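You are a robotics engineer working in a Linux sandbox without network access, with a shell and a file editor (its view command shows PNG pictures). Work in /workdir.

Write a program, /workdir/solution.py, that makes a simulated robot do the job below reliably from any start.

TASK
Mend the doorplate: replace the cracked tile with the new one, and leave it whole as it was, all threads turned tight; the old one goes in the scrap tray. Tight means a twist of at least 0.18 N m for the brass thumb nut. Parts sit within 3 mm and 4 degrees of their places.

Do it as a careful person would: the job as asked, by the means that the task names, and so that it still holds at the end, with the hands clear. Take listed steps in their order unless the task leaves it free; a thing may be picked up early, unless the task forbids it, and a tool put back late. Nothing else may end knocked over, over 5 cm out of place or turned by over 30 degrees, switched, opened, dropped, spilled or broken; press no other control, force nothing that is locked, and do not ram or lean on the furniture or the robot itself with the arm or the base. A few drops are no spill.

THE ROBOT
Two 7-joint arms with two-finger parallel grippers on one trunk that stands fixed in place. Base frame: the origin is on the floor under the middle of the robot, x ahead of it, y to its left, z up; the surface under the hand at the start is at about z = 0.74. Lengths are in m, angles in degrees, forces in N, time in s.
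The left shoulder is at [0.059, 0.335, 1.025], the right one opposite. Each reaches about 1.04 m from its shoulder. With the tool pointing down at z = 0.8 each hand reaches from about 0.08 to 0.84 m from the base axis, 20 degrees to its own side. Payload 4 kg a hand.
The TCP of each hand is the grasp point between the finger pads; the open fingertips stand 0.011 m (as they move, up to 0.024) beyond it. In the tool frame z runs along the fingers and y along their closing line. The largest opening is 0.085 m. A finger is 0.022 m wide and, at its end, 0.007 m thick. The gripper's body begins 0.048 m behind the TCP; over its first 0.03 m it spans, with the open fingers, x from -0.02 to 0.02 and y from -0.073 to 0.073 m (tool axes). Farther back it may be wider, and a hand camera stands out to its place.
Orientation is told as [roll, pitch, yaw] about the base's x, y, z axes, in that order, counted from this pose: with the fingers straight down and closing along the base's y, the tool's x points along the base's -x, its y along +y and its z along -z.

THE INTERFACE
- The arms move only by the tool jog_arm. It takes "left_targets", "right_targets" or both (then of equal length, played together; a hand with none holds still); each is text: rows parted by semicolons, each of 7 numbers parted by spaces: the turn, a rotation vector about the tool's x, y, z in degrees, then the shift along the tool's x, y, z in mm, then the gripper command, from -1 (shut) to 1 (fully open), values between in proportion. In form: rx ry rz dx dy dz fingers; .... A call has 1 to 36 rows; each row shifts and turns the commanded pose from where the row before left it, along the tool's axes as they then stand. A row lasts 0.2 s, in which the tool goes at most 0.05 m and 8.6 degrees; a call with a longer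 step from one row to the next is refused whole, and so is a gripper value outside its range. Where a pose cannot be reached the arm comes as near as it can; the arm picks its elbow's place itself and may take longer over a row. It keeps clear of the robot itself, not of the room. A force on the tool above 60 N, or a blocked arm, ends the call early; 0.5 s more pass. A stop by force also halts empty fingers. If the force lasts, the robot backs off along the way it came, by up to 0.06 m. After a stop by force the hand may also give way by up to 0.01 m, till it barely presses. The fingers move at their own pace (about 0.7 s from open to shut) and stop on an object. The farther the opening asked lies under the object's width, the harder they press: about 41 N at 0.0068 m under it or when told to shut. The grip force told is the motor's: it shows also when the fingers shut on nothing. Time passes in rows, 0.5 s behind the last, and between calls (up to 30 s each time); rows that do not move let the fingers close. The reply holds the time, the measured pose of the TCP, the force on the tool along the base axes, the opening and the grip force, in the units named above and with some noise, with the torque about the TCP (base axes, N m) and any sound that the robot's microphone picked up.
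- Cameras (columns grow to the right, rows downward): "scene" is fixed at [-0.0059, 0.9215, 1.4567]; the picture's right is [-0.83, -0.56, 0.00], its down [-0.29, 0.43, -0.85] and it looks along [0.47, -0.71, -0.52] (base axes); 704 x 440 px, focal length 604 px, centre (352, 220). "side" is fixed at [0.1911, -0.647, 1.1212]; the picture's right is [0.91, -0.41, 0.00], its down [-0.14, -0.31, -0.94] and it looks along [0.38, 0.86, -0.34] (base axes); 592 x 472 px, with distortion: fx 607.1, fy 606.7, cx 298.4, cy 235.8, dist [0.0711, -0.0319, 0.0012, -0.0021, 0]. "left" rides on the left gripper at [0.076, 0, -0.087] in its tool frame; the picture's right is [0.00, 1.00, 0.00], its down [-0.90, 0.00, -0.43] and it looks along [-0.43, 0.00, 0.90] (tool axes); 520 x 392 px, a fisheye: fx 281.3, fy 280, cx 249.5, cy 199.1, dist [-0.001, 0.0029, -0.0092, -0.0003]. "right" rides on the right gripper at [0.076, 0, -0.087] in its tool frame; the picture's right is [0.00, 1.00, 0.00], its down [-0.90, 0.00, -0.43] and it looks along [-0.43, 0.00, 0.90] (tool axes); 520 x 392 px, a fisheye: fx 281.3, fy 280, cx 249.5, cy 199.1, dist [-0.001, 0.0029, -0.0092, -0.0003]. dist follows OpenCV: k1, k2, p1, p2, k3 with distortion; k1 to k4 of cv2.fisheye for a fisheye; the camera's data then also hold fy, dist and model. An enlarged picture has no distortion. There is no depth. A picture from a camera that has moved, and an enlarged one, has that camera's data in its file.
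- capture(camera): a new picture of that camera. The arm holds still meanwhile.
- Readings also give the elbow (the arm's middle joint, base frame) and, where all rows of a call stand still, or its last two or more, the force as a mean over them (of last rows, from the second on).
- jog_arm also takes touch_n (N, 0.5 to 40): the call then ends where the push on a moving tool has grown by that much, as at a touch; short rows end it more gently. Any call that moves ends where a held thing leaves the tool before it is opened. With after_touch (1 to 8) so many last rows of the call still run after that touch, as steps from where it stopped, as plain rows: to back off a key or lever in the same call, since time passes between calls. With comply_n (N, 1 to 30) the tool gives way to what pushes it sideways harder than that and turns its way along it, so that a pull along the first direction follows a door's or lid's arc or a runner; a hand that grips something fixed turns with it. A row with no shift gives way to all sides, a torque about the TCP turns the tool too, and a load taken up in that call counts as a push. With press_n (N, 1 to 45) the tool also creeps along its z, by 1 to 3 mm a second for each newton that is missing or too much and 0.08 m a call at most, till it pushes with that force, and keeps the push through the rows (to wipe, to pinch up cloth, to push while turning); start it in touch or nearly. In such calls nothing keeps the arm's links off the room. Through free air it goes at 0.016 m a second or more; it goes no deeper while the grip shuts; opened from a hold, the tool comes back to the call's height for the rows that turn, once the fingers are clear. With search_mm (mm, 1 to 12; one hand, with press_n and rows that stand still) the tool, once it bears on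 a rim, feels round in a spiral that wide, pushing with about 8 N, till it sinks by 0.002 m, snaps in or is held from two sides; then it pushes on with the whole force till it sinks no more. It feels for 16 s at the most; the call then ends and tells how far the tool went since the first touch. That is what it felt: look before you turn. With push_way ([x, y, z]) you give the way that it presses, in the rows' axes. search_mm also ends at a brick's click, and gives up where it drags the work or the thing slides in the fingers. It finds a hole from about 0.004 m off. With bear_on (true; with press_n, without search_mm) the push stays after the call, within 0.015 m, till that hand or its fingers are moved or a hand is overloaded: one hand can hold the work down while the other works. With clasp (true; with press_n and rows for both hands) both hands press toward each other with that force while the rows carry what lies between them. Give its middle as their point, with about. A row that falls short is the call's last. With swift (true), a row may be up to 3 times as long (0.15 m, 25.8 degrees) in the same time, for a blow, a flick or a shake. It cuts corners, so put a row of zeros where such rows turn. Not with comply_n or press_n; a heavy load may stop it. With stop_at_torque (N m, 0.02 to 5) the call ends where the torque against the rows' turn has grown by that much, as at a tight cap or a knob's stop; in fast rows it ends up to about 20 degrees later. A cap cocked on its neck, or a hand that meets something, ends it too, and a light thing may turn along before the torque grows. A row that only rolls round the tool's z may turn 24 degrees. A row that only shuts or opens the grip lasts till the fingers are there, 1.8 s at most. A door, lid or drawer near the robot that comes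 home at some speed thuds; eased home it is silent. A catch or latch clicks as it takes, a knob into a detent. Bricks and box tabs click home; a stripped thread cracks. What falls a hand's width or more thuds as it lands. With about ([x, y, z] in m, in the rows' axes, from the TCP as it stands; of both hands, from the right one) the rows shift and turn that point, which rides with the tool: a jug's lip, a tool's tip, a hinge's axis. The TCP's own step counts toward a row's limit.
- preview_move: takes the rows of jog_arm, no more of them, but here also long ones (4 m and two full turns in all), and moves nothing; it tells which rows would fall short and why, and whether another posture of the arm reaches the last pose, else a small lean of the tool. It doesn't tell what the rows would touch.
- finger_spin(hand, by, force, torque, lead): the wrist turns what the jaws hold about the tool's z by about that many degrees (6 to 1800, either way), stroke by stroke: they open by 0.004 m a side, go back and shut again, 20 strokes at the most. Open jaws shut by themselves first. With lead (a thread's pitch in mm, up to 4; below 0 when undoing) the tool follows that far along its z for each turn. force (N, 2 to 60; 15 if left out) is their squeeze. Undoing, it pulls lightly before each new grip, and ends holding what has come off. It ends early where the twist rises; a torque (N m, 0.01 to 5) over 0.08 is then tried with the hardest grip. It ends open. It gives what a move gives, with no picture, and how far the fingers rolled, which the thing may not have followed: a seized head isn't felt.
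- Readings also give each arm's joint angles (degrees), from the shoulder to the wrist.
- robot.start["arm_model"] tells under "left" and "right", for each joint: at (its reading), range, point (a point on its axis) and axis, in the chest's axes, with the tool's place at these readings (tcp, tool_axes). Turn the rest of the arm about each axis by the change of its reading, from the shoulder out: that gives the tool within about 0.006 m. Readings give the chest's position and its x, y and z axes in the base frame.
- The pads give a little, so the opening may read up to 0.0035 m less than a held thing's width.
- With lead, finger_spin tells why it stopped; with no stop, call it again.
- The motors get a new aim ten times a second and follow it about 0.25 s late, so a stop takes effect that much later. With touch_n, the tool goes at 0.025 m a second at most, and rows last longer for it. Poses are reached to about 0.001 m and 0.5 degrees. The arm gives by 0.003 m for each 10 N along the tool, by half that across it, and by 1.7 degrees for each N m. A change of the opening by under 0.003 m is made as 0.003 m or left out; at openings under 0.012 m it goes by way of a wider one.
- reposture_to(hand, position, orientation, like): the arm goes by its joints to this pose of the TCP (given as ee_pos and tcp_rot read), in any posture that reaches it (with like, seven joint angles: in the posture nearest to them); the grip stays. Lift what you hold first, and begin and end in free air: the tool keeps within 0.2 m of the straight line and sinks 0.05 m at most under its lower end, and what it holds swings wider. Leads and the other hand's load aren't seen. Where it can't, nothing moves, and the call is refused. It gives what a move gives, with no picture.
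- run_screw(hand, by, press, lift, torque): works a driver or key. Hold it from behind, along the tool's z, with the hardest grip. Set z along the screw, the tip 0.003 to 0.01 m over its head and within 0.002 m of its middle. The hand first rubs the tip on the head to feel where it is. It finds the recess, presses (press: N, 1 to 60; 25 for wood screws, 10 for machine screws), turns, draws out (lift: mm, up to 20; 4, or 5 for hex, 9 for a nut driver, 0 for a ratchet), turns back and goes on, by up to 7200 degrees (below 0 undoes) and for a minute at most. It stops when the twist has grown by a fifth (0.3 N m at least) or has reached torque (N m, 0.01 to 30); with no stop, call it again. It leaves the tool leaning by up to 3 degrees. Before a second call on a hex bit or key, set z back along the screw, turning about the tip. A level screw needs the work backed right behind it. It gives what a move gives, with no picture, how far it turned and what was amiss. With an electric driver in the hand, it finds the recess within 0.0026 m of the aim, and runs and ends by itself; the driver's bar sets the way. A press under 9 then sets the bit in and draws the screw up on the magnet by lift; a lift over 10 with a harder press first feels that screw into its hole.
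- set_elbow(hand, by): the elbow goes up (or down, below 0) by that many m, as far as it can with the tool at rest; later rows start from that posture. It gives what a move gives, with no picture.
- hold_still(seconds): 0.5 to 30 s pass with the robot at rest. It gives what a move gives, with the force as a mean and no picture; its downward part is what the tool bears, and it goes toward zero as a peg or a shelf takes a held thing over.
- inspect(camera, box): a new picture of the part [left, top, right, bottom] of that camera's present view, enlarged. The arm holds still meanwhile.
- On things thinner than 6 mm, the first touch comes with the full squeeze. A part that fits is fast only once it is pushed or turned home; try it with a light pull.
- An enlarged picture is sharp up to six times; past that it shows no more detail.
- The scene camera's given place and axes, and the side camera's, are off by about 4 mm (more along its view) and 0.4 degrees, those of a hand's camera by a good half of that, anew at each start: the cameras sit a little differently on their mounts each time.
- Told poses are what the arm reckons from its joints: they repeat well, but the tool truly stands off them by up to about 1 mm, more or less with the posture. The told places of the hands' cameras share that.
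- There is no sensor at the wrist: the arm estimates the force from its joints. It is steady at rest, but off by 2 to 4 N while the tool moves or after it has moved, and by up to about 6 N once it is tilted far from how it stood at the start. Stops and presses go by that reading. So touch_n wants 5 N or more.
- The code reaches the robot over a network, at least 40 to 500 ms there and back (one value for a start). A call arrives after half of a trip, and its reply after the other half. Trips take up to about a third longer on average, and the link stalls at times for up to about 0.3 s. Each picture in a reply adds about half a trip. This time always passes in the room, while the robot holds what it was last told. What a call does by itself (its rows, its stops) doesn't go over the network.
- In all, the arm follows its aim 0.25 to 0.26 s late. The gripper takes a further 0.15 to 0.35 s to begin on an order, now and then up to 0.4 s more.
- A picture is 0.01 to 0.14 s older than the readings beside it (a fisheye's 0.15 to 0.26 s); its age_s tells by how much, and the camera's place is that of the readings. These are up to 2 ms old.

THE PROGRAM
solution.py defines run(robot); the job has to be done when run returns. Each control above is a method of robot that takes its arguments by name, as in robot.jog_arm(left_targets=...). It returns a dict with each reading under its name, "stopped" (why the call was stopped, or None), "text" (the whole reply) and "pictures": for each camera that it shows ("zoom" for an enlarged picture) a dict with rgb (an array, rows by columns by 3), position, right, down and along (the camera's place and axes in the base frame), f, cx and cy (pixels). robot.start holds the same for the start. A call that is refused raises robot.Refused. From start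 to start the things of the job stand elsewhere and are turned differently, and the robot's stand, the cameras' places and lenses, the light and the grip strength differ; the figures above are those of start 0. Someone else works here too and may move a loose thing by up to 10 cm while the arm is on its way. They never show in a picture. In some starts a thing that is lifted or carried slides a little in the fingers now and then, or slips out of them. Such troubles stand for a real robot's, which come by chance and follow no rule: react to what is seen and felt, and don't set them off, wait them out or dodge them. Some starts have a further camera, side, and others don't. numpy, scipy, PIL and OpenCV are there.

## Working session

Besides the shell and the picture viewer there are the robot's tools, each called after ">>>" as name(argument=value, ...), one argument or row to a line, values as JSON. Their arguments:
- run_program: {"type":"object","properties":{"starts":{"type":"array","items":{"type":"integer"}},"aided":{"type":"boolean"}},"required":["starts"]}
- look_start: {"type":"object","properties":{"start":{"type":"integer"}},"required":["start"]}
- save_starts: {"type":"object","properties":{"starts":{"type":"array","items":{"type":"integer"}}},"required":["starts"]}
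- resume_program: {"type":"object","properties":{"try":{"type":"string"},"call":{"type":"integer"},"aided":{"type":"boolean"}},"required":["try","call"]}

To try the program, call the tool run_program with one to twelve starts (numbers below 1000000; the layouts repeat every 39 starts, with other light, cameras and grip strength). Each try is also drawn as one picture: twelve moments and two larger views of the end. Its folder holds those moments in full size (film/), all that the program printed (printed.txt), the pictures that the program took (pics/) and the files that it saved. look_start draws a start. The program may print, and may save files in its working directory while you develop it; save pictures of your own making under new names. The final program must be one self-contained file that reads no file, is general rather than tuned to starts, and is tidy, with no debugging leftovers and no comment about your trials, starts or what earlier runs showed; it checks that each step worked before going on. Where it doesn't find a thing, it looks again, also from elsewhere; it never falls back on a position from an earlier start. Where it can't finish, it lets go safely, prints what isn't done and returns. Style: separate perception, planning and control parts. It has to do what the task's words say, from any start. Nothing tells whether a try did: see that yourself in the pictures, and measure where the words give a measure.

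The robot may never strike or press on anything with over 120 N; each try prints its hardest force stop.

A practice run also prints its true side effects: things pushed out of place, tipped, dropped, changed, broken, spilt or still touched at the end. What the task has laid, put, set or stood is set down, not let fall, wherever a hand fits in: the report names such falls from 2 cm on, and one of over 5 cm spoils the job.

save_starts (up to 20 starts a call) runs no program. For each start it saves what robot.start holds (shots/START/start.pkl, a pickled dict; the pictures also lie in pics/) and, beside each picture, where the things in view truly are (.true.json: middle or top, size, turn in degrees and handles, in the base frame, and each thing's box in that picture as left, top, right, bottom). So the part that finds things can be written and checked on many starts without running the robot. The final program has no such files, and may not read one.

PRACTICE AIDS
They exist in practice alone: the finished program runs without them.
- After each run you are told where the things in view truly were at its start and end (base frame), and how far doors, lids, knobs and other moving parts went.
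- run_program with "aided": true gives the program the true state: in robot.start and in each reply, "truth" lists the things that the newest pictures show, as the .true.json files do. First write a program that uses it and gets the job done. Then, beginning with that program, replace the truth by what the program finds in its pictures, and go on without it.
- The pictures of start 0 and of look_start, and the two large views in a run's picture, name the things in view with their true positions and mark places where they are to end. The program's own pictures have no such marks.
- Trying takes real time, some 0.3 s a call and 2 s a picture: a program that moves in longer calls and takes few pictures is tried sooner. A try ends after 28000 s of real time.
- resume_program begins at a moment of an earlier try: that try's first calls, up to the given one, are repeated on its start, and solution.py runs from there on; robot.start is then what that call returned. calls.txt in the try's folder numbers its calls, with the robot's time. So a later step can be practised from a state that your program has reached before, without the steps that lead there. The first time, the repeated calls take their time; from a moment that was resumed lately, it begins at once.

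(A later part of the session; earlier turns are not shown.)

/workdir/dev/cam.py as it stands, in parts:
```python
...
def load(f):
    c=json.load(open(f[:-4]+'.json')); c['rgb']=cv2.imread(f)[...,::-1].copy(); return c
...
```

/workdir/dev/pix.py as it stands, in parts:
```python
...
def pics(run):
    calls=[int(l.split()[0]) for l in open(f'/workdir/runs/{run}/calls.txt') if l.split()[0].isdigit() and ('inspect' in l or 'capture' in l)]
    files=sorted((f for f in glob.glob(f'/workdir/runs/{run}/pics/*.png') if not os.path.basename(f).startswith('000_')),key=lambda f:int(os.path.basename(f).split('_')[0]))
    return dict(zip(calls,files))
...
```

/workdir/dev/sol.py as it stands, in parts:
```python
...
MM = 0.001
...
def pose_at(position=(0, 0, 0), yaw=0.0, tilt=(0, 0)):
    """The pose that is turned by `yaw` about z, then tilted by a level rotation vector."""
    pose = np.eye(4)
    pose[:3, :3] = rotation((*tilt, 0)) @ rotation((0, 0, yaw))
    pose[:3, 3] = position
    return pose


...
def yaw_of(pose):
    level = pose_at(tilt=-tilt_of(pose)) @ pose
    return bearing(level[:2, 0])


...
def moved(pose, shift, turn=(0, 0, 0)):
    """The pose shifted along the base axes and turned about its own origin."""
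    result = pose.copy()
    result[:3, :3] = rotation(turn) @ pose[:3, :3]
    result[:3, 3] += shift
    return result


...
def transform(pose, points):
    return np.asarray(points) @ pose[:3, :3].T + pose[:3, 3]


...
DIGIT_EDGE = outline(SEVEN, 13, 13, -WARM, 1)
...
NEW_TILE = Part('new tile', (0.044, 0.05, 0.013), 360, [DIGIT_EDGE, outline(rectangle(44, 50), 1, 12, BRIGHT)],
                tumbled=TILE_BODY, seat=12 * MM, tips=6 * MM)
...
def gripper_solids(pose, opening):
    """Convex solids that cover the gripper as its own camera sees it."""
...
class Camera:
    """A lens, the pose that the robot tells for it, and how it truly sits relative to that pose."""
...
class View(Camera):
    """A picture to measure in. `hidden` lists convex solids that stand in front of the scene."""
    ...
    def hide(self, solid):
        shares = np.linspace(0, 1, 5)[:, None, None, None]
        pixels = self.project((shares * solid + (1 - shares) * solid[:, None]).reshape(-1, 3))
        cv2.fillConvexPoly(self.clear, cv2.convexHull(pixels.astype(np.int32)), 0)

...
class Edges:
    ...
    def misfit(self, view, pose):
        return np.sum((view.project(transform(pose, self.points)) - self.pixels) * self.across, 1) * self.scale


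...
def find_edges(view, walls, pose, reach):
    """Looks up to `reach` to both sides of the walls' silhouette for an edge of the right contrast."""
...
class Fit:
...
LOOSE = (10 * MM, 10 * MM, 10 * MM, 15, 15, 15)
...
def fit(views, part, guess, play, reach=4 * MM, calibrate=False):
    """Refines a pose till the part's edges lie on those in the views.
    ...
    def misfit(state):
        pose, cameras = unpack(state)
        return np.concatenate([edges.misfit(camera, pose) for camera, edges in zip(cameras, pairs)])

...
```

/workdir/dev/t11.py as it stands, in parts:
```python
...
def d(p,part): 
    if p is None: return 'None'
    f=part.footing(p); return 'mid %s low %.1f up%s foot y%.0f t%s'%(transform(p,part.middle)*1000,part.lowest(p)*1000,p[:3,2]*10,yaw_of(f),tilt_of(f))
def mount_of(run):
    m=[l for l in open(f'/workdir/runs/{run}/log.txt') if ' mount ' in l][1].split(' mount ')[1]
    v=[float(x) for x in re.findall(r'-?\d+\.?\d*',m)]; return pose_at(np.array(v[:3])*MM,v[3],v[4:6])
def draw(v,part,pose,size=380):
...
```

```bash
cd /workdir; grep -v " turn \|      fit\|      match" runs/019_start47/log.txt | cut -c1-230 | sed -n '/fitting the frame/,$p' | head -70
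```

```text
 487.9 c215 == fitting the frame [565.6  -2.7 739. ] y-90.7 t[-0.  0.]
 487.9 c215   GRASP tile frame right steps 0 effort 0.0 awk 0.5 twist 63 w58 hand [675.7 -26.6 760. ] y-90.6 t[-0.  0.]
 495.8 c219   see tile frame mid [675.6 -26.7 743. ] low 739.0 up[ 0.  0. 10.] foot y-90.5 t[-0.  0.]   TRUTH tile fr err [-0.4 -0.7 -1. ] tilt 0
 501.1 c221   feel right short -0.8 xy[-0.7 -0.9] F[-1.7 -1.3  1.6] w68.0 j[ 20  70 -21  41  21  71  55]
 503.2 c222   shut tile frame w58.0 f37 [674.8 -27.4 759.7] y-90.9 t[-0.1  0.1]
 504.9 c223    stopped: stopped in row 6 (right hand): the held thing left the tool; the commanded pose is now the measured one
 509.4 c228   see tile frame mid [674.7 -26.9 743. ] low 739.0 up[ 0.  0. 10.] foot y-90.9 t[-0.  0.]   TRUTH tile fr err [-0.3 -0.9 -1. ] tilt 0
 509.4 c228   RECOVERED from: the tile frame slipped out of the fingers
 509.4 c228   GRASP tile frame right steps 0 effort 0.0 awk 0.4 twist 62 w58 hand [674.7 -26.9 760. ] y-90.9 t[-0.  0.]
 512.4 c231   see tile frame mid [674.8 -27.  743. ] low 739.0 up[ 0.  0. 10.] foot y-90.9 t[-0.  0.]   TRUTH tile fr err [-0.2 -1.  -1. ] tilt 0
 517.5 c233   feel right short -0.0 xy[ 0.1 -0.1] F[0.8 0.  0.1] w68.0 j[ 20  70 -20  41  20  71  55]
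 519.5 c234   shut tile frame w58.0 f37 [674.9 -27.1 760.2] y-90.9 t[-0.1  0. ]
 524.9 c238   hold [ -0.5  -0.2 -20.7] y0.0 t[-0.1  0.2]
 531.1 c241   feel right short 6.2 xy[ 0.2 -0.1] F[-1.9  0.9  0.6] w58.0 touch j[ 23  56 -20  69  20  58  44]
 536.0 c246     MEASURE FAILED doorplate
 541.7 c251     MEASURE FAILED doorplate
 543.3 c253     MEASURE FAILED doorplate
 544.9 c255     MEASURE FAILED doorplate
 552.2 c260     MEASURE FAILED doorplate
 553.8 c262     MEASURE FAILED doorplate
 555.5 c264     MEASURE FAILED doorplate
 562.6 c269     MEASURE FAILED doorplate
 564.3 c271     MEASURE FAILED doorplate
 565.9 c273     MEASURE FAILED doorplate
 569.8 c277     MEASURE FAILED doorplate
 571.4 c279     MEASURE FAILED doorplate
 573.0 c281     MEASURE FAILED doorplate
 573.0 c283     MEASURE FAILED doorplate
 573.0 c284     MEASURE FAILED doorplate
 573.0 c285     MEASURE FAILED doorplate
 577.9 c289   see tile frame mid [565.9  -2.5 768.5] low 764.5 up[ 0.  0. 10.] foot y-90.8 t[-0.  0.]   TRUTH tile fr err [-1.1 -0.5 -0.5] tilt 0
 577.9 c289   GRASP tile frame right steps 0 effort 0.0 awk 0.0 twist 56 w58 hand [565.9  -2.5 785.5] y-90.8 t[-0.  0.]
 584.5 c292   see tile frame mid [566.6  -3.4 768.1] low 764.1 up[ 0.  0. 10.] foot y-90.8 t[-0.  0.]   TRUTH tile fr err [-0.4 -1.4 -0.9] tilt 0
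 589.6 c294   feel right short -0.1 xy[0.1 0.1] F[-0.1  0.2  2.1] w68.0 j[ 23  57 -20  69  20  58  43]
 591.5 c295   shut tile frame w58.0 f38 [566.7  -3.2 785.3] y-90.9 t[-0.3 -0.1]
 598.4 c301   hold [ -0.4  -0.3 -20.7] y0.0 t[-0.2  0.2]
 605.0 c304   feel right short 6.0 xy[0.6 0.7] F[0.8 0.  2.4] w58.0 touch j[ 23  57 -21  69  22  58  42]
 609.4 c309     MEASURE FAILED doorplate
 615.1 c314     MEASURE FAILED doorplate
 616.7 c316     MEASURE FAILED doorplate
 618.3 c318     MEASURE FAILED doorplate
 625.4 c323     MEASURE FAILED doorplate
 627.1 c325     MEASURE FAILED doorplate
 628.6 c327     MEASURE FAILED doorplate
 635.8 c332     MEASURE FAILED doorplate
 637.4 c334     MEASURE FAILED doorplate
 639.1 c336     MEASURE FAILED doorplate
 642.7 c340     MEASURE FAILED doorplate
 644.3 c342     MEASURE FAILED doorplate
 645.9 c344     MEASURE FAILED doorplate
 645.9 c346     MEASURE FAILED doorplate
 645.9 c347     MEASURE FAILED doorplate
 645.9 c348     MEASURE FAILED doorplate
 651.1 c352   see tile frame mid [566.5  -2.  768.7] low 764.7 up[ 0.  0. 10.] foot y-90.7 t[-0.  0.]   TRUTH tile fr err [-0.5  0.  -0.3] tilt 0
 651.1 c352   GRASP tile frame right steps 0 effort 0.0 awk 0.0 twist 56 w58 hand [566.5  -2.  785.6] y-90.7 t[-0.  0.]
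 658.0 c355   see tile frame mid [567.3  -2.7 768.1] low 764.1 up[ 0.  0. 10.] foot y-90.7 t[-0.  0.]   TRUTH tile fr err [ 0.3 -0.7 -0.9] tilt 0
 662.9 c357   feel right short -0.0 xy[ 0.1 -0.1] F[ 0.9  0.1 -0.3] w68.0 j[ 22  57 -22  68  22  59  42]
 664.7 c358   shut tile frame w58.0 f37 [567.4  -2.8 785.1] y-90.4 t[-0.2  0. ]
 668.7 c362   hold [ -0.3   0.1 -20.7] y-0.2 t[ 0.1 -0. ]
 675.0 c365   feel right short 6.1 xy[-0.3  0.2] F[ 0.6 -0.4  0.3] w58.0 touch j[ 22  57 -22  69  22  59  43]
 679.9 c370     MEASURE FAILED doorplate
 685.4 c375     MEASURE FAILED doorplate
 687.0 c377     MEASURE FAILED doorplate
 688.6 c379     MEASURE FAILED doorplate
 695.8 c384     MEASURE FAILED doorplate
 697.4 c386     MEASURE FAILED doorplate
 698.9 c388     MEASURE FAILED doorplate
 706.1 c393     MEASURE FAILED doorplate
 707.7 c395     MEASURE FAILED doorplate
 709.3 c397     MEASURE FAILED doorplate
```

```bash
cd /workdir; grep -v " turn \|      fit\|      match" runs/019_start43/log.txt | cut -c1-200 | head -120; grep -h "==\|end" runs/017_start44/log.txt | cut -c1-60
```

```text
   0.0 c0 == finding the things None
  12.8 c12 == measuring the doorplate [ 573.4 -117.5  740. ] y84.7 t[-0.  0.]
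  27.2 c15   rest left j[ -4  -4  -2 121   0  64   2]
  54.7 c27   feel right short 9.3 xy[-0.1 -0. ] F[-1.4 -0.1  3.6] w75.3 touch j[  4  56 -36  81  37  54  36]
  55.9 c28   level 739.3
  55.9 c28 == taking off the left thumb nut [ 573.4 -119.4  739.3] y-95.2 t[-0.  0.]
  69.9 c33   feel right short 0.1 xy[-0.1 -0.4] F[-1.7  1.6  2. ] w40.0 j[  38   54   18   70  -17   59 -159]
 187.2 c66   shut left thumb nut w24.0 f32 [581.  -28.7 809.3] y-117.8 t[ 0.1 -0.2]
 190.1 c69   parking mid [489.4 -23.4 746.8] low 739.3 up[ 0.  0. 10.] foot y-117.8 t[-0.  0.] hand [489.4 -23.4 769.4] y-117.8 t[-0.  0.]
 193.3 c72   hold [  0.5   0.5 -31.4] y-0.0 t[-0.   0.7]
 199.5 c74   feel right short 7.0 xy[-0.3 -0.1] F[-2.4  0.4  4.1] w24.0 touch j[ 11  58 -46  87  47  56  -9]
 204.8 c79   see left thumb nut mid [488.4 -23.7 747. ] low 739.5 up[ 0.  0. 10.] foot y-117.8 t[-0.  0.]   TRUTH brass t err [-0.6  0.3 -0. ] tilt 0
 204.8 c79 == taking off the right thumb nut [ 573.6 -119.1  739.3] y-95.2 t[-0.  0.]
 218.0 c84   feel right short 0.9 xy[-0.   0.4] F[-3.2  1.6  0.6] w41.3 j[  14   44    0   89    0   47 -152]
 230.9 c92     MEASURE FAILED doorplate
 331.4 c117   shut right thumb nut w24.0 f32 [ 569.3 -209.3  809.4] y-116.8 t[-0.4  0. ]
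 334.4 c120   parking mid [ 477.4 -203.4  746.8] low 739.3 up[ 0.  0. 10.] foot y-116.8 t[-0.  0.] hand [ 477.4 -203.4  769.4] y-116.8 t[-0.  0.]
 337.8 c123   hold [  1.1   0.4 -30.1] y0.0 t[ 0.1 -0.1]
 344.2 c125   feel right short 6.6 xy[-0.3  0.1] F[-2.7 -0.8  2. ] w24.0 touch j[-17  55 -55 106  58  52  -4]
 349.2 c130   see right thumb nut mid [ 476.7 -204.   747.2] low 739.7 up[ 0.  0. 10.] foot y-116.8 t[-0.  0.]   TRUTH brass t err [-0.3  0.   0.2] tilt 0
 349.2 c130 == taking off the frame [ 575.7 -118.9  739.3] y-94.2 t[-0.  0.]
 352.7 c133   GRASP tile frame right steps 0 effort 0.0 awk 0.1 twist 65 w58 hand [ 572.4 -120.3  785.3] y-92.6 t[-0.  0.]
 356.1 c136   see tile frame mid [ 572.4 -120.1  768.9] low 764.9 up[ 0.  0. 10.] foot y-92.6 t[-0.  0.]   TRUTH tile fr err [-0.6  0.9 -0.1] tilt 0
 361.6 c138   feel right short -0.6 xy[-0.  -0.4] F[-2.6  1.4  1.5] w68.3 j[ -6  65 -59  80  57  68  26]
 363.7 c139   shut tile frame w58.1 f32 [ 572.6 -120.2  785.8] y-92.6 t[-0.2  0.2]
 365.5 c140   parking mid [ 417.4 -155.4  743.3] low 739.3 up[ 0.  0. 10.] foot y-107.6 t[-0.  0.] hand [ 417.4 -155.4  760.3] y-107.6 t[-0.  0.]
 369.3 c143   hold [ -0.1   0.1 -21.7] y-0.0 t[ 0.4 -0. ]
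 376.4 c145   feel right short 5.8 xy[-0.2 -0.3] F[-0.9  2.8  3.4] w58.1 touch j[ -9  54 -54 114  62  48 -10]
 381.9 c150   see tile frame mid [ 418.4 -156.   743.3] low 739.3 up[ 0.  0. 10.] foot y-107.7 t[-0.  0.]   TRUTH tile fr err [-0.6 -0.  -0.7] tilt 0
 381.9 c150 == putting the cracked tile in the scrap tray [ 572.4 -120.3  739.3] y-92.6 t[-0.  0.]
 387.6 c155   GRASP cracked tile left steps 0 effort 0.0 awk 0.4 twist 51 w50 hand [ 572.4 -120.7  778.4] y87.6 t[-0.  0.]
 397.7 c158   rest right j[ -4  -4  -2 121   0  64   2]
 422.6 c170   see cracked tile mid [ 572.8 -119.8  758.5] low 752.0 up[ 0.  0. 10.] foot y-92.2 t[-0.  0.]   TRUTH cracked err [-0.2  0.2  0.5] tilt 0
 428.7 c172   feel left short -1.0 xy[0.2 0.1] F[ 0.   1.  -0.2] w60.5 j[ 34  68 -22  42  22  72  42]
 430.8 c173   shut cracked tile w50.0 f32 [ 573.2 -119.8  779. ] y87.8 t[ 0.1 -0. ]
 437.0 c177   see scrap tray mid [598.2 165.1 751.7] low 739.7 up[ 0.  0. 10.] foot y84.2 t[-0.  0.]   TRUTH scrap t err [ 0.2 -0.9 -0.3] tilt 0
 439.9 c180   hold [ -0.2  -0.1 -26.6] y-179.9 t[ 0.1 -0.7]
 446.4 c182   feel left short 7.3 xy[0.2 0.2] F[-1.  -0.7  0.2] w50.0 touch j[  3  54 -25  80  25  51  58]
 451.4 c187   see cracked tile mid [597.9 165.6 750.4] low 743.9 up[ 0.  0. 10.] foot y-92.2 t[-0.  0.]   TRUTH cracked err [-0.1  0.6  0.4] tilt 0
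 453.8 c189   see scrap tray mid [598.  165.6 751.8] low 739.8 up[ 0.  0. 10.] foot y84.3 t[-0.  0.]   TRUTH scrap t err [ 0.  -0.4 -0.2] tilt 0
 453.8 c189 == fitting the new tile [ 572.8 -120.6  739.3] y-92.1 t[-0.  0.]
 453.8 c189   GRASP new tile right steps 0 effort 0.0 awk 2.9 twist 34 w50 hand [ 558.4 -378.1  772.4] y140.8 t[0.6 0.2]
 463.2 c192   rest left j[ -1  -5   0 121   0  63   2]
 466.9 c195   see new tile mid [ 558.9 -379.4  754.3] low 747.8 up[ 0.  0. 10.] foot y-39.3 t[-0.  0.]   TRUTH new til err [-0.1  1.6  0.3] tilt 0
 472.4 c197   feel right short -0.2 xy[-0.3  0.1] F[-0.9  1.5  2.9] w59.9 j[ -2  45   6  94  -6  41 -28]
 474.6 c198   shut new tile w50.0 f32 [ 558.6 -379.6  774.7] y140.9 t[-0.1  0.3]
 480.6 c202   hold [ -0.8  -0.1 -26.1] y179.9 t[ 0.1 -0.1]
 486.3 c205   feel right short 7.0 xy[0.  0.2] F[-0.3  0.3  2.3] w50.0 touch j[ 34  50  21  83 -21  50 -98]
 493.4 c212   see new tile mid [ 571.4 -118.9  758.3] low 751.8 up[ 0.  0. 10.] foot y-92.3 t[-0.  0.]   TRUTH new til err [-0.6  1.1  0.3] tilt 0
 493.4 c212 == fitting the frame [ 572.  -119.7  739.3] y-92.4 t[-0.  0.]
 493.4 c212   GRASP tile frame right steps 0 effort 0.0 awk 0.0 twist 46 w58 hand [ 418.4 -156.   760.3] y-107.7 t[-0.  0.]
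 503.5 c218   see tile frame mid [ 418.3 -155.7  743.3] low 739.3 up[ 0.  0. 10.] foot y-107.7 t[-0.  0.]   TRUTH tile fr err [-0.7  0.3 -0.7] tilt 0
 508.8 c220   feel right short -0.3 xy[0.5 0.5] F[-1.7  1.   3.4] w68.0 j[ 15  40 -16 115  24  28  23]
 510.8 c221   shut tile frame w58.1 f32 [ 418.8 -155.3  760.2] y-107.7 t[-0.3 -0.3]
 518.8 c227   hold [ -0.3   0.4 -20.5] y0.1 t[-0.  -0.2]
 525.2 c230   feel right short 6.5 xy[ 0.3 -0.4] F[-2.6  0.9  2.3] w58.1 touch j[  9  52 -24  82  24  51  47]
 530.6 c235     MEASURE FAILED doorplate
 536.5 c240     MEASURE FAILED doorplate
 538.5 c242     MEASURE FAILED doorplate
 540.3 c244     MEASURE FAILED doorplate
 548.0 c249     MEASURE FAILED doorplate
 549.9 c251     MEASURE FAILED doorplate
 551.7 c253     MEASURE FAILED doorplate
 559.6 c258     MEASURE FAILED doorplate
 561.5 c260     MEASURE FAILED doorplate
 563.4 c262     MEASURE FAILED doorplate
 567.8 c266     MEASURE FAILED doorplate
 569.7 c268     MEASURE FAILED doorplate
 571.6 c270     MEASURE FAILED doorplate
 571.6 c272     MEASURE FAILED doorplate
 571.6 c273     MEASURE FAILED doorplate
 571.6 c274     MEASURE FAILED doorplate
 571.6 c276     MEASURE FAILED doorplate
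 571.6 c277     MEASURE FAILED doorplate
 571.6 c278     MEASURE FAILED doorplate
 585.6 c285     MEASURE FAILED doorplate
 587.5 c287     MEASURE FAILED doorplate
 589.3 c289     MEASURE FAILED doorplate
 597.6 c294     MEASURE FAILED doorplate
 599.4 c296     MEASURE FAILED doorplate
 601.2 c298     MEASURE FAILED doorplate
 609.4 c303     MEASURE FAILED doorplate
 611.3 c305     MEASURE FAILED doorplate
 617.8 c310     MEASURE FAILED doorplate
 619.6 c312     MEASURE FAILED doorplate
 621.5 c314     MEASURE FAILED doorplate
 629.7 c319     MEASURE FAILED doorplate
 631.6 c321     MEASURE FAILED doorplate
 633.4 c323     MEASURE FAILED doorplate
 641.7 c328     MEASURE FAILED doorplate
 643.6 c330     MEASURE FAILED doorplate
 645.4 c332     MEASURE FAILED doorplate
 656.7 c335   rest right j[  0  -4   1 121   0  64   1]
 659.7 c338   rest right j[  0  -4   2 121   0  64   1]
 679.5 c346   rest left j[ -6  -4  -4 121   0  64   2]
 680.8 c348   see tile frame mid [ 573.1 -118.4  766.1] low 762.1 up[ 0.  0. 10.] foot y-93.3 t[-0.  0.]   TRUTH tile fr err [ 0.1  3.6 -2.9] tilt 0
 680.8 c348 == doing up the left thumb nut [ 573.6 -119.5  739.3] y-92.1 t[-0.  0.]
 680.8 c348   GRASP left thumb nut right steps 0 effort 0.0 awk 0.0 twist 19 w25 hand [488.4 -23.7 769.5] y-162.8 t[-0.  0.]
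 686.3 c351   see left thumb nut mid [488.4 -23.5 747.3] low 739.8 up[ 0.  0. 10.] foot y-117.8 t[-0.  0.]   TRUTH brass t err [-0.6  0.5  0.3] tilt 0
 692.0 c353   feel right short 13.7 xy[ 0.  -0.1] F[-2.7  2.   3.1] w34.8 touch j[ 30  47  -9  89   9  45 -26]
 695.7 c357   see left thumb nut mid [488.4 -23.5 747.5] low 740.0 up[ 0.  0. 10.] foot y-117.8 t[-0.  0.]   TRUTH brass t err [-0.6  0.5  0.5] tilt 0
 695.7 c357   RECOVERED from: the fingers met something on their way down to the left thumb nut
 695.7 c357   GRASP left thumb nut right steps 0 effort 0.0 awk 0.0 twist 26 w25 hand [488.4 -23.5 770. ] y-117.8 t[-0.  0.]
 700.3 c360   see left thumb nut mid [488.6 -23.5 747.4] low 739.9 up[ 0.  0. 10.] foot y-117.8 t[-0.  0.]   TRUTH brass t err [-0.4  0.5  0.4] tilt 0
 704.2 c362   feel right short 17.1 xy[-0.3 -0.1] F[-2.6  1.1  1.6] w34.8 touch j[ 24  48 -20  88  20  48  11]
 708.0 c366   see left thumb nut mid [488.5 -23.6 747.3] low 739.8 up[ 0.  0. 10.] foot y-117.8 t[-0.  0.]   TRUTH brass t err [-0.5  0.4  0.3] tilt 0
 708.0 c366   RECOVERED from: the fingers met something on their way down to the left thumb nut
 708.0 c366   GRASP left thumb nut right steps 0 effort 0.0 awk 0.1 twist 64 w25 hand [488.5 -23.6 769.9] y152.2 t[-0.  0.]
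 713.1 c369   see left thumb nut mid [488.3 -23.3 747.5] low 740.0 up[ 0.  0. 10.] foot y-117.8 t[-0.  0.]   TRUTH brass t err [-0.7  0.7  0.5] tilt 0
 718.7 c371   feel right short 0.4 xy[ 0.4 -0.3] F[-2.9  0.8  3. ] w34.8 j[ 37  48   3  89  -3  43 -60]
 720.9 c372   shut left thumb nut w24.0 f32 [488.6 -23.8 770.4] y152.5 t[ 0.1 -0.2]
 728.6 c376   hold [  0.1   0.  -30.8] y90.0 t[-0.7  0.2]
 735.6 c379   feel right short 5.7 xy[0.4 0.1] F[-2.2  0.6  3. ] w24.0 touch j[ 18  55 -26  70  25  60  41]
 742.7 c386   see left thumb nut mid [575.7 -30.  785.6] low 778.1 up[ 0.  0. 10.] foot y-2.5 t[-0.  0.]   TRUTH brass t err [-0.3 -0.  -0.4] tilt 0
 748.6 c388   feel right short 0.2 xy[-0.5  0. ] F[-4.4  0.7  2.6] w35.1 j[ 18  54 -26  70  24  60  41]
 874.1 c438   see left thumb nut mid [576.6 -29.4 779.8] low 772.3 up[ 0.  0. 10.] foot y-93.8 t[-0.  0.]   TRUTH brass t err [-0.4  0.6 -0.2] tilt 0
 874.1 c438 == doing up the right thumb nut [ 570.4 -120.9  739.3] y-93.8 t[-0.  0.]
 874.1 c438   GRASP right thumb nut right steps 0 effort 0.0 awk 0.0 twist 1 w25 hand [ 476.7 -204.   769.8] y-161.8 t[-0.  0.]
 878.8 c441   see right thumb nut mid [ 476.6 -203.7  747.4] low 739.9 up[ 0.  0. 10.] foot y-116.8 t[-0.  0.]   TRUTH brass t err [-0.4  0.3  0.4] tilt 0
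 883.5 c443   feel right short 17.5 xy[ 0.6 -0.7] F[-2.5  1.   1.9] w35.1 touch j[ -6  44 -35 107  38  41 -33]
   0.0 c0 == finding the things None
   8.5 c12 == measuring the doorplate [ 550.3 -115.7  740. ]
  36.5 c27 == taking off the left nut [ 548.  -116.9  739.8]
 165.8 c77 == taking off the right nut [ 547.6 -116.3  739.8
 293.6 c130 == taking off the frame [ 549.3 -117.1  739.8] y
 320.6 c152 == putting the cracked tile in the scrap tray [ 
 379.6 c194 == fitting the new tile [ 546.  -115.2  739.8] y
 413.5 c222 == fitting the frame [ 546.2 -115.1  739.8] y-11
 458.9 c260 == doing up the left nut [ 546.6 -115.   739.8] 
 583.9 c321 == doing up the right nut [ 546.5 -114.2  739.8]
 734.6 c409 == leaving the doorplate where it lay [ 547.7 -1
 753.0 c425 end
```

```bash
cd /workdir; for r in runs/01[67]_* runs/019*; do echo $r $(grep "feel" $r/log.txt | grep touch | awk '{print $6}' | tr '\n' ' '); done; sed -n 250,256p runs/019_start64/calls.txt | cut -c1-400
```

```text
runs/016_start1 9.3 6.9 7.4 5.7 6.3 7.2 5.7 7.4 6.5 11.9 12.0 11.9 12.2 7.0 7.2
runs/016_start17 9.5 7.0 7.1 6.2 6.6 6.8 6.7 6.8 10.8 9.4 10.3 10.6 10.5
runs/016_start3 9.4 7.0 6.7 5.7 6.1 6.6 6.4 6.2 6.8
runs/016_start30 9.7 6.5 7.1 5.7 7.6 7.3 5.3 7.1 5.9 6.7 7.3
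runs/017_start43 9.5 6.8 7.8 7.8 8.0 7.8 7.6 7.6 7.8 7.7
runs/017_start44 9.8 6.2 6.3 5.0 7.1 7.0 5.9 6.3 6.4
runs/017_start45 9.6 6.8 6.6 5.7 6.6 6.6 5.8 5.9 6.2
runs/017_start46 9.9 6.7 6.5 5.7 7.3 7.2 6.2 6.2 6.7
runs/017_start47 9.1 6.6 6.8 6.4 6.4 6.2 5.8 6.2 5.5 5.8 5.9 5.9 5.8
runs/017_start49 10.1 6.4 6.2 5.7 6.8 6.3 6.0 5.8 5.9
runs/017_start58 10.0 6.3 6.6 5.9 6.3 7.1 6.5 5.8 5.1 5.5
runs/017_start63 10.5 6.0 6.4 6.0 6.4 13.1
runs/017_start64 10.0 7.3 7.2 6.6 6.9 7.0 6.8 8.6 9.0 8.6 9.6 7.8
runs/017_start66 9.6 6.9 7.4 6.1 7.1 6.6 6.6 6.8 6.7 5.8 6.4
runs/017_start73 9.8 7.0 6.8 6.0 7.1 6.6 6.2 6.0 6.0
runs/017_start77 10.3 6.7 6.8 5.7 7.2 6.7 6.1 5.7 5.8
runs/019_start43 9.3 7.0 6.6 5.8 7.3 7.0 6.5 13.7 17.1 5.7 17.5 5.9
runs/019_start47 9.0 6.9 6.8 5.8 6.2 6.6 6.2 6.0 6.1 6.0 6.1 6.2 6.1 6.1 6.1 5.8 6.0 5.5 5.6 5.4 5.6 8.1 4.7
runs/019_start63 10.4 6.1 6.4 5.8 12.4 6.1 6.6 6.2 7.0 6.4 5.0 6.4
runs/019_start64 10.4 7.1 7.3 6.9 6.7 6.9 6.0 8.3 8.9 9.4 9.8 8.1 11.8 8.3 10.6 8.6 7.3
250 608.2 s inspect
251 609.9 s jog_arm
252 611.5 s jog_arm
253 613.4 s jog_arm
254 615.8 s jog_arm
255 617.0 s jog_arm
256 618.5 s hold_still
```

```bash
cd /workdir; grep " mount \|level" runs/019_start64/log.txt runs/017_start64/log.txt runs/019_start43/log.txt| cut -c1-220; sed -n '/597.3 c246/,/624.0/p' runs/019_start64/log.txt | cut -c1-200;  grep -B4 "short 8.6\|short 9.0\|short 9.6\|short 7.8" runs/017_start64/log.txt | cut -c1-200; cat > dev/t14.py <<'E'
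from t11 import *
run='019_start64'; M=mount_of(run); P=pics(run)
v=View(load(P[250]),M)
g=pose_at((.6521,-.1053,.7944),-44.2)
o=fit([v],NEW_TILE,g,LOOSE); print(o.support,d(o.pose,NEW_TILE))
cv2.imwrite('/workdir/pics/m1.png',draw(v,NEW_TILE,o.pose,900))
E
cd dev; python3 t14.py
```

```text
runs/019_start64/log.txt:  49.9 c28       fit doorplate 0.77 [ 653.6 -106.2  736.7] y135.0 t[0.2 0.1] d[-1.   1.4 -3.3] mount [ 0.1 -3.  -2.7] y0.1 t[-0.2  0.2]
runs/019_start64/log.txt:  61.2 c32   level 740.4
runs/019_start64/log.txt:  61.2 c32       fit doorplate 0.79 [ 653.5 -106.2  740.4] y135.0 t[0. 0.] d[-0.1  0.  -0. ] mount [-0.2 -1.1 -6. ] y0.1 t[-0.2  0.3]
runs/019_start64/log.txt: 482.6 c190       fit doorplate 0.85 [ 652.1 -105.3  740.1] y-44.2 t[ 0.2 -0. ] d[-0.1  0.1 -0.3] mount [ 0.5  0.1 -2.7] y0.1 t[-0.3  0.2]
runs/017_start64/log.txt:  40.4 c27       fit doorplate 0.81 [ 653.5 -106.1  736.8] y135.0 t[0.2 0. ] d[-0.8  1.7 -3.2] mount [ 0.5 -2.9 -2.7] y0.1 t[-0.2  0.1]
runs/017_start64/log.txt:  52.2 c31   level 740.0
runs/017_start64/log.txt:  52.2 c31       fit doorplate 0.85 [ 653.4 -106.   740. ] y135.0 t[0. 0.] d[-0.1  0.1 -0. ] mount [ 0.5 -1.5 -5.6] y0.1 t[-0.2  0.2]
runs/017_start64/log.txt: 468.6 c190       fit doorplate 0.86 [ 652.1 -105.   739.8] y-43.9 t[0.1 0. ] d[-0.5  0.3 -0.2] mount [ 0.5  0.4 -2.4] y0.1 t[-0.2  0.1]
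runs/019_start43/log.txt:  42.3 c24       fit doorplate 0.77 [ 573.4 -119.5  737.9] y84.8 t[ 0.1 -0.1] d[ 0.1 -1.9 -2.1] mount [-0.7  0.1 -0.4] y0.0 t[-0.1  0.1]
runs/019_start43/log.txt:  55.9 c28   level 739.3
runs/019_start43/log.txt:  55.9 c28       fit doorplate 0.81 [ 573.4 -119.4  739.3] y84.8 t[ 0. -0.] d[-0.  0. -0.] mount [-0.7  0.4 -1.6] y0.0 t[-0.2  0.1]
runs/019_start43/log.txt: 415.6 c167       fit doorplate 0.85 [ 572.8 -120.6  739.8] y-92.1 t[ 0.1 -0. ] d[0.4 0.  0.5] mount [-0.4 -0.2  4.9] y0.1 t[-0.1  0.2]
 597.3 c246   shut new tile w50.0 f32 [ 738.  -358.4  768.7] y114.7 t[-0.2  0.1]
 607.8 c250       fit new tile 0.84 [ 650.9 -105.9  795.3] y-44.3 t[1.8 1.1] d[-1.   0.4 -0. ]
 607.8 c250       fit new tile 0.77 [ 650.6 -106.   795.5] y-45.5 t[0.9 2.3] d[0.2 0.4 0.2]
 607.8 c250   hold [ -1.   -0.4 -27.1] y-0.1 t[0.6 2. ]
 607.8 c250       fit doorplate 0.85 [ 652.5 -105.7  740.6] y-44.0 t[0.1 0. ] d[ 0.4 -0.4  0.2]
 613.4 c253   feel right short 8.3 xy[-0.4 -0.9] F[0.6 0.9 3.1] w50.0 touch j[ 10  62 -26  60  27  64 100]
 618.5 c257       fit new tile 0.81 [ 652.1 -105.1  793.6] y-43.8 t[ 0.1 -0.1] d[-0.1  0.2 -0.4]
 618.5 c257       fit new tile 0.74 [ 652.2 -105.   793.6] y-43.2 t[ 0.8 -0.6] d[ 0.  -1.  -0.4]
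 618.5 c257   hold [ -1.3  -0.3 -27.5] y0.1 t[0.9 2.1]
 618.5 c257       fit doorplate 0.87 [ 652.6 -105.7  740.4] y-43.9 t[0. 0.] d[ 0.1  0.  -0.1]
 624.0 c260   feel right short 8.9 xy[0.2 0.5] F[0.7 1.  1.2] w50.0 touch j[ 11  62 -26  59  28  65  99]
 590.9 c252       fit new tile 0.83 [ 651.8 -104.7  793.3] y-43.9 t[1.7 0.8] d[-0.7  0.6 -0.2]
 590.9 c252       fit new tile 0.76 [ 651.5 -104.8  793.5] y-45.5 t[0.7 2.3] d[0.4 0.6 0.1]
 590.9 c252   hold [ -1.   -0.1 -27.2] y0.2 t[0.5 2.1]
 590.9 c252       fit doorplate 0.92 [ 652.8 -104.9  740.2] y-43.6 t[0. 0.] d[0.7 0.1 0.2]
 596.9 c255   feel right short 8.6 xy[0.2 0.1] F[-0.4  0.5  1.8] w50.0 touch
 601.9 c259       fit new tile 0.83 [ 653.3 -105.9  794.6] y-43.5 t[-0.1 -0.5] d[ 0.   0.2 -0.1]
 601.9 c259       fit new tile 0.78 [ 653.3 -105.7  794.7] y-43.0 t[ 0.5 -0.9] d[ 0.1  0.3 -0. ]
 601.9 c259   hold [ -1.1   0.1 -27.3] y0.3 t[0.7 1.8]
 601.9 c259       fit doorplate 0.91 [ 653.1 -105.3  740.1] y-43.6 t[0. 0.] d[ 0.3 -0.4  0.1]
 607.6 c262   feel right short 9.0 xy[-0.2 -0.1] F[-0.7  1.3  0.9] w50.0 touch
 615.2 c268       fit new tile 0.81 [ 653.3 -105.2  794.2] y-43.6 t[0.4 0.2] d[ 0.1 -0.1  0.1]
 615.2 c268       fit new tile 0.75 [ 653.3 -105.1  794.2] y-43.2 t[ 0.9 -0.1] d[0.2 0.  0.1]
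 615.2 c268   hold [ -0.9   0.1 -27.2] y0.4 t[0.9 2.1]
 615.2 c268       fit doorplate 0.90 [ 653.4 -105.4  739.9] y-43.6 t[0. 0.] d[ 0.3 -0.1 -0.1]
 621.0 c271   feel right short 8.6 xy[-0.2 -0.1] F[-0.2 -0.4  3.7] w50.0 touch
 626.1 c275       fit new tile 0.81 [ 653.2 -105.2  793.8] y-43.6 t[-0.1 -0.3] d[-0.3 -0.   0. ]
 626.1 c275       fit new tile 0.75 [ 653.2 -105.1  793.8] y-43.1 t[ 0.3 -0.6] d[-0.2  0.1  0. ]
 626.1 c275   hold [ -1.1  -0.1 -27.2] y0.4 t[1.1 2.1]
 626.1 c275       fit doorplate 0.92 [ 653.2 -105.7  740.1] y-43.6 t[0. 0.] d[-0.2 -0.3  0.1]
 631.9 c278   feel right short 9.6 xy[-0.2  0.8] F[0.1 1.3 1.5] w50.0 touch
 637.1 c282       fit new tile 0.82 [ 653.4 -106.3  794. ] y-43.5 t[-0.   0.1] d[ 0.2  0.1 -0.4]
 637.1 c282       fit new tile 0.75 [ 653.5 -106.2  794. ] y-43.0 t[ 0.5 -0.3] d[ 0.3 -1.3 -0.4]
 637.1 c282   hold [ -1.    0.1 -27.6] y0.5 t[1.1 1.9]
 637.1 c282       fit doorplate 0.94 [ 653.4 -105.5  740. ] y-43.6 t[0. 0.] d[0.1 0.1 0. ]
 643.2 c285   feel right short 7.8 xy[ 0.3 -0.7] F[0.6 0.5 2.5] w50.0 touch
0.7305629540511837 mid [ 651.1 -106.1  801.8] low 793.9 up[ 0.1 -0.4 10. ] foot y-44 t[2.5 0.6]
```

View /workdir/pics/m1.png

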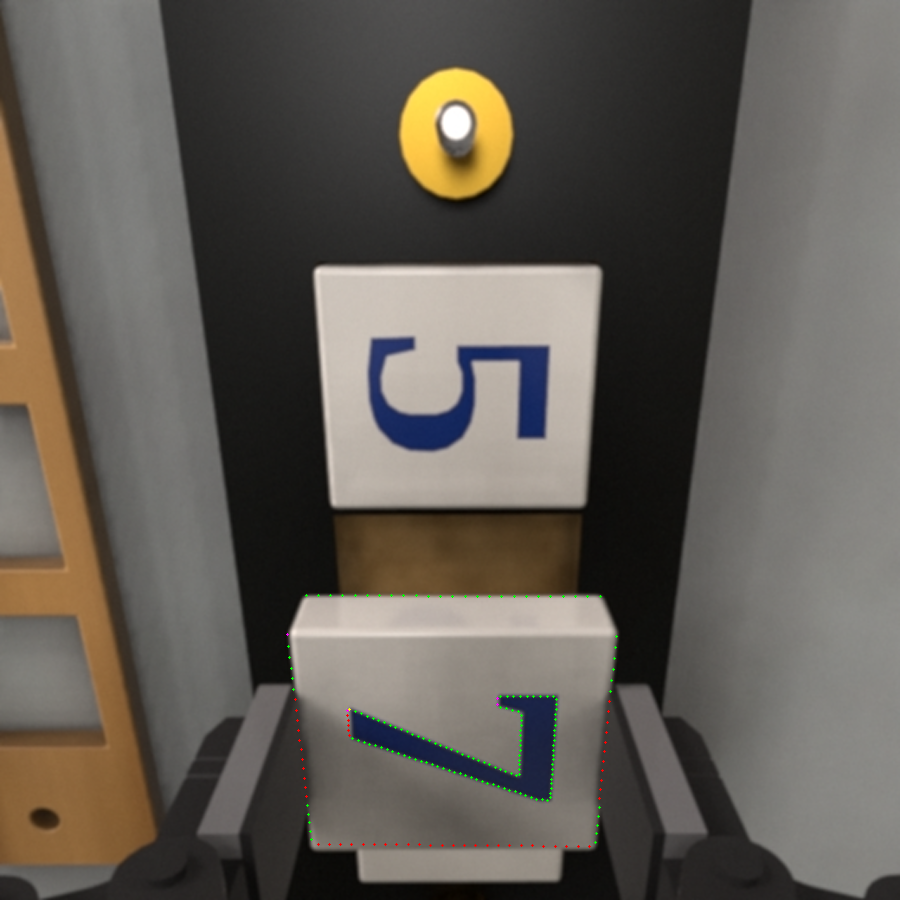

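```bash
cd /workdir; cat dev/pix.py; cat > dev/t15.py <<'E'
# held parts: bias of the fit against the felt height, residuals by edge
from t11 import *
import glob,pickle
def nums(s): return [float(x) for x in re.findall(r'-?\d+\.?\d*',s)]
def cases(word):
    for f in sorted(glob.glob('/workdir/runs/01[679]_*/log.txt')):
        run=f.split('/')[-2]; L=open(f).read().split('\n'); P=pics(run)
        ms=[nums(l.split(' mount ')[1]) for l in L if ' mount ' in l]
        M={'right':pose_at(np.array(ms[1][:3])*MM,ms[1][3],ms[1][4:6])}
        if len(ms)>2: M['left']=pose_at(np.array(ms[2][:3])*MM,ms[2][3],ms[2][4:6])
        for i,l in enumerate(L):
            if '  hold [' not in l: continue
            c=int(l.split()[1][1:]); fits=[x for x in L[max(i-4,0):i] if f' c{c} ' in x and ' fit ' in x and word in x.split('[')[0]]
            fe=[x for x in L[i+1:i+6] if ' feel ' in x]
            if not fits or not fe or 'touch' not in fe[0]: continue
            v=nums(fits[0].split(word)[1]); s=float(fe[0].split('short')[1].split()[0]); h=nums(l.split('hold')[1])
            side=fe[0].split()[3]
            if s>8.4 or abs(h[5])>2.6 or v[0]<.6: continue
            yield run,c,P[c],M[side],pose_at(np.array(v[1:4])*MM,v[4],v[5:7]),s-6,h,fits[0].split(' fit ')[1].split()[0]
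if __name__=='__main__':
    R=[]
    for run,c,f,M,p,b,h,nm in cases('tile 0'[:4]+' 0'[:0]) :
        if nm=='tile': continue
        v=View(load(f),M)
        hand=Camera(load(f)).told@np.linalg.inv(Camera(load('/workdir/shots/0/pics/000_right.png')).told)@pose_at((0.5024,-0.2071,1.0413))
        for s in gripper_solids(hand,0.05): v.hide(s)
        g=pose_at(p[:3,3],yaw_of(p)); g=moved(g,(v.eye-g[:3,3])*(-b*MM)/(v.eye-g[:3,3])[2])
        o=fit([v],NEW_TILE,g,(3*MM,3*MM,.01*MM,.01,.01,2)).pose
        e=find_edges(v,[NEW_TILE.outlines[1]],o,.6*MM); m=-e.misfit(v,o)*1e3; ok=e.weight>.7
        eye=transform(np.linalg.inv(o),v.eye); near=e.normals[:,0]*np.sign(eye[0])
        med=lambda x:np.median(x) if len(x)>3 else np.nan
        e2=find_edges(v,[DIGIT_EDGE],o,.6*MM); m2=-e2.misfit(v,o)*1e3; ok2=e2.weight>.7
        A=np.column_stack([np.ones(len(m2)),e2.normals,e2.normals*e2.points[:,:2]])[ok2]; k=np.linalg.lstsq(A,m2[ok2],rcond=None)[0]
        r=[b,h[5]*np.sign(eye[0])*0+h[5]*(1 if abs(h[3])<90 else 1),med(m[ok&(near>.5)]),med(m[ok&(near<-.5)]),med(m[ok&(abs(near)<.5)]),k[0],k[1]*np.sign(eye[0]),k[1],k[2],k[3]/10,k[4]/10]
        R.append(r); print(run,c,nm[:3],'eye%+d'%np.sign(eye[0]),' '.join('%6.2f'%x for x in r))
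    print('bias tilt | near far sides | bloat towardeye dx dy sx% sy%'); print(np.round(np.nanmean(R,0),2).tolist()); print(np.round(np.nanstd(R,0),2).tolist())
E
cd dev; python3 t15.py
```

```text
import sys,glob,re,os
def pics(run):
    calls=[int(l.split()[0]) for l in open(f'/workdir/runs/{run}/calls.txt') if l.split()[0].isdigit() and ('inspect' in l or 'capture' in l)]
    files=sorted((f for f in glob.glob(f'/workdir/runs/{run}/pics/*.png') if not os.path.basename(f).startswith('000_')),key=lambda f:int(os.path.basename(f).split('_')[0]))
    return dict(zip(calls,files))
if __name__=='__main__':
    p=pics(sys.argv[1]); print(' '.join(p[int(c)] for c in sys.argv[2:]))
016_start1 213 cra eye-1   1.20  -1.00    nan    nan    nan   0.00  -0.00   0.00   0.00   0.00   0.00
016_start1 288 new eye-1   1.40   1.10    nan    nan    nan   0.00  -0.00   0.00   0.00   0.00   0.00
016_start17 182 cra eye-1   0.60  -0.20    nan    nan    nan   0.00  -0.00   0.00   0.00   0.00   0.00
016_start17 203 new eye-1   0.80  -0.20    nan    nan    nan   0.00  -0.00   0.00   0.00   0.00   0.00
016_start3 180 cra eye-1   0.10  -1.20    nan    nan    nan   0.00  -0.00   0.00   0.00   0.00   0.00
016_start3 203 new eye-1   0.60   0.20    nan    nan    nan   0.00  -0.00   0.00   0.00   0.00   0.00
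016_start30 222 cra eye-1   1.30  -1.00    nan    nan    nan   0.00  -0.00   0.00   0.00   0.00   0.00
017_start44 187 cra eye+1   1.10  -0.20   0.22   0.43   0.31   0.00  -0.04  -0.04  -0.05   0.43   0.36
017_start44 212 new eye-1   1.00  -0.20   0.45   0.23   0.18   0.01   0.01  -0.01  -0.02   0.29   0.22
017_start45 187 cra eye+1   0.60  -0.60   0.13   0.27   0.14   0.07  -0.02  -0.02  -0.04   0.13   0.40
017_start45 210 new eye-1   0.60  -0.40   0.32   0.22   0.07  -0.01  -0.01   0.01   0.01   0.04  -0.00
017_start46 184 cra eye+1   1.30   0.20   0.36   0.11   0.45   0.05  -0.01  -0.01  -0.10  -0.44   0.66
017_start46 205 new eye-1   1.20   0.60   0.45   0.31   0.23  -0.03  -0.00   0.00  -0.02   0.65   0.21
017_start47 180 cra eye+1   0.40  -0.80   0.13   0.28   0.08   0.06  -0.01  -0.01  -0.01   0.11   0.05
017_start49 182 cra eye+1   0.80  -0.80   0.12   0.49   0.14   0.06  -0.08  -0.08  -0.04   0.54   0.16
017_start49 222 new eye-1   0.30   0.40   0.20   0.02   0.02   0.01  -0.05   0.05   0.06  -0.83  -0.51
017_start64 203 cra eye+1   1.00  -0.60   0.22   0.36   0.25   0.02  -0.04  -0.04  -0.07   0.39   0.48
017_start64 282 new eye-1   1.80   1.90   0.53    nan   0.33  -0.14   0.06  -0.06  -0.03   3.17   1.09
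017_start66 203 cra eye+1   0.60  -0.50   0.12   0.33   0.27   0.02  -0.03  -0.03  -0.05   0.37   0.35
017_start66 251 new eye+1   0.80  -0.20   0.25   0.36   0.13   0.01  -0.01  -0.01   0.09   0.07  -0.85
017_start73 180 cra eye+1   1.10  -0.40   0.11   0.48   0.30   0.04  -0.06  -0.06  -0.13   0.71   0.91
017_start73 201 new eye-1   0.60  -0.70   0.29   0.39   0.02  -0.05  -0.02   0.02   0.02   0.53  -0.02
017_start77 189 cra eye+1   1.20  -0.90   0.26   0.49  -0.05   0.07  -0.06  -0.06  -0.06   0.78   0.33
017_start77 218 new eye-1   0.70  -0.10   0.34   0.04   0.15   0.04  -0.00   0.00  -0.01  -0.23   0.15
019_start43 180 cra eye+1   1.30  -0.70    nan   0.41   0.26   0.06  -0.02  -0.02  -0.16   1.02   0.91
019_start43 202 new eye+1   1.00  -0.10   0.29   0.21   0.04  -0.03  -0.04  -0.04  -0.05   0.41   0.26
019_start47 182 cra eye+1   0.20  -0.50   0.12   0.25   0.05   0.06   0.01   0.01   0.02   0.02  -0.20
019_start47 205 new eye+1   0.60   0.00   0.19   0.34   0.04   0.08  -0.03  -0.03   0.09  -0.63  -0.75
019_start63 224 cra eye+1   0.60  -0.40   0.07   0.36   0.10   0.05  -0.04  -0.04   0.06   0.19  -0.36
019_start63 274 new eye-1   1.00  -0.30   0.42   0.35   0.21  -0.01  -0.00   0.00  -0.01   0.93   0.11
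019_start64 171 cra eye+1   0.70  -1.20    nan   0.47   0.31   0.03   0.01   0.01  -0.02   0.90   0.30
019_start64 203 cra eye+1   0.90  -0.80   0.18   0.44   0.21   0.02  -0.07  -0.07  -0.07   0.52   0.35
019_start64 250 new eye-1   2.30   2.00    nan   0.45   0.35  -0.14   0.01  -0.01  -0.06   1.57   1.07
019_start64 278 new eye-1   2.10   2.30    nan    nan   0.25  -0.14   0.08  -0.08  -0.07   3.29   1.37
019_start64 294 new eye-1   2.30   2.20    nan    nan   0.30  -0.13   0.11  -0.11  -0.11   3.50   1.58
019_start64 317 new eye-1   1.30   0.00   0.46    nan   0.23  -0.02   0.11  -0.11  -0.11   2.77   0.89
bias tilt | near far sides | bloat towardeye dx dy sx% sy%
[0.98, -0.09, 0.26, 0.32, 0.18, 0.0, -0.01, -0.02, -0.03, 0.59, 0.26]
[0.52, 0.91, 0.13, 0.13, 0.12, 0.06, 0.04, 0.04, 0.06, 1.03, 0.53]
```

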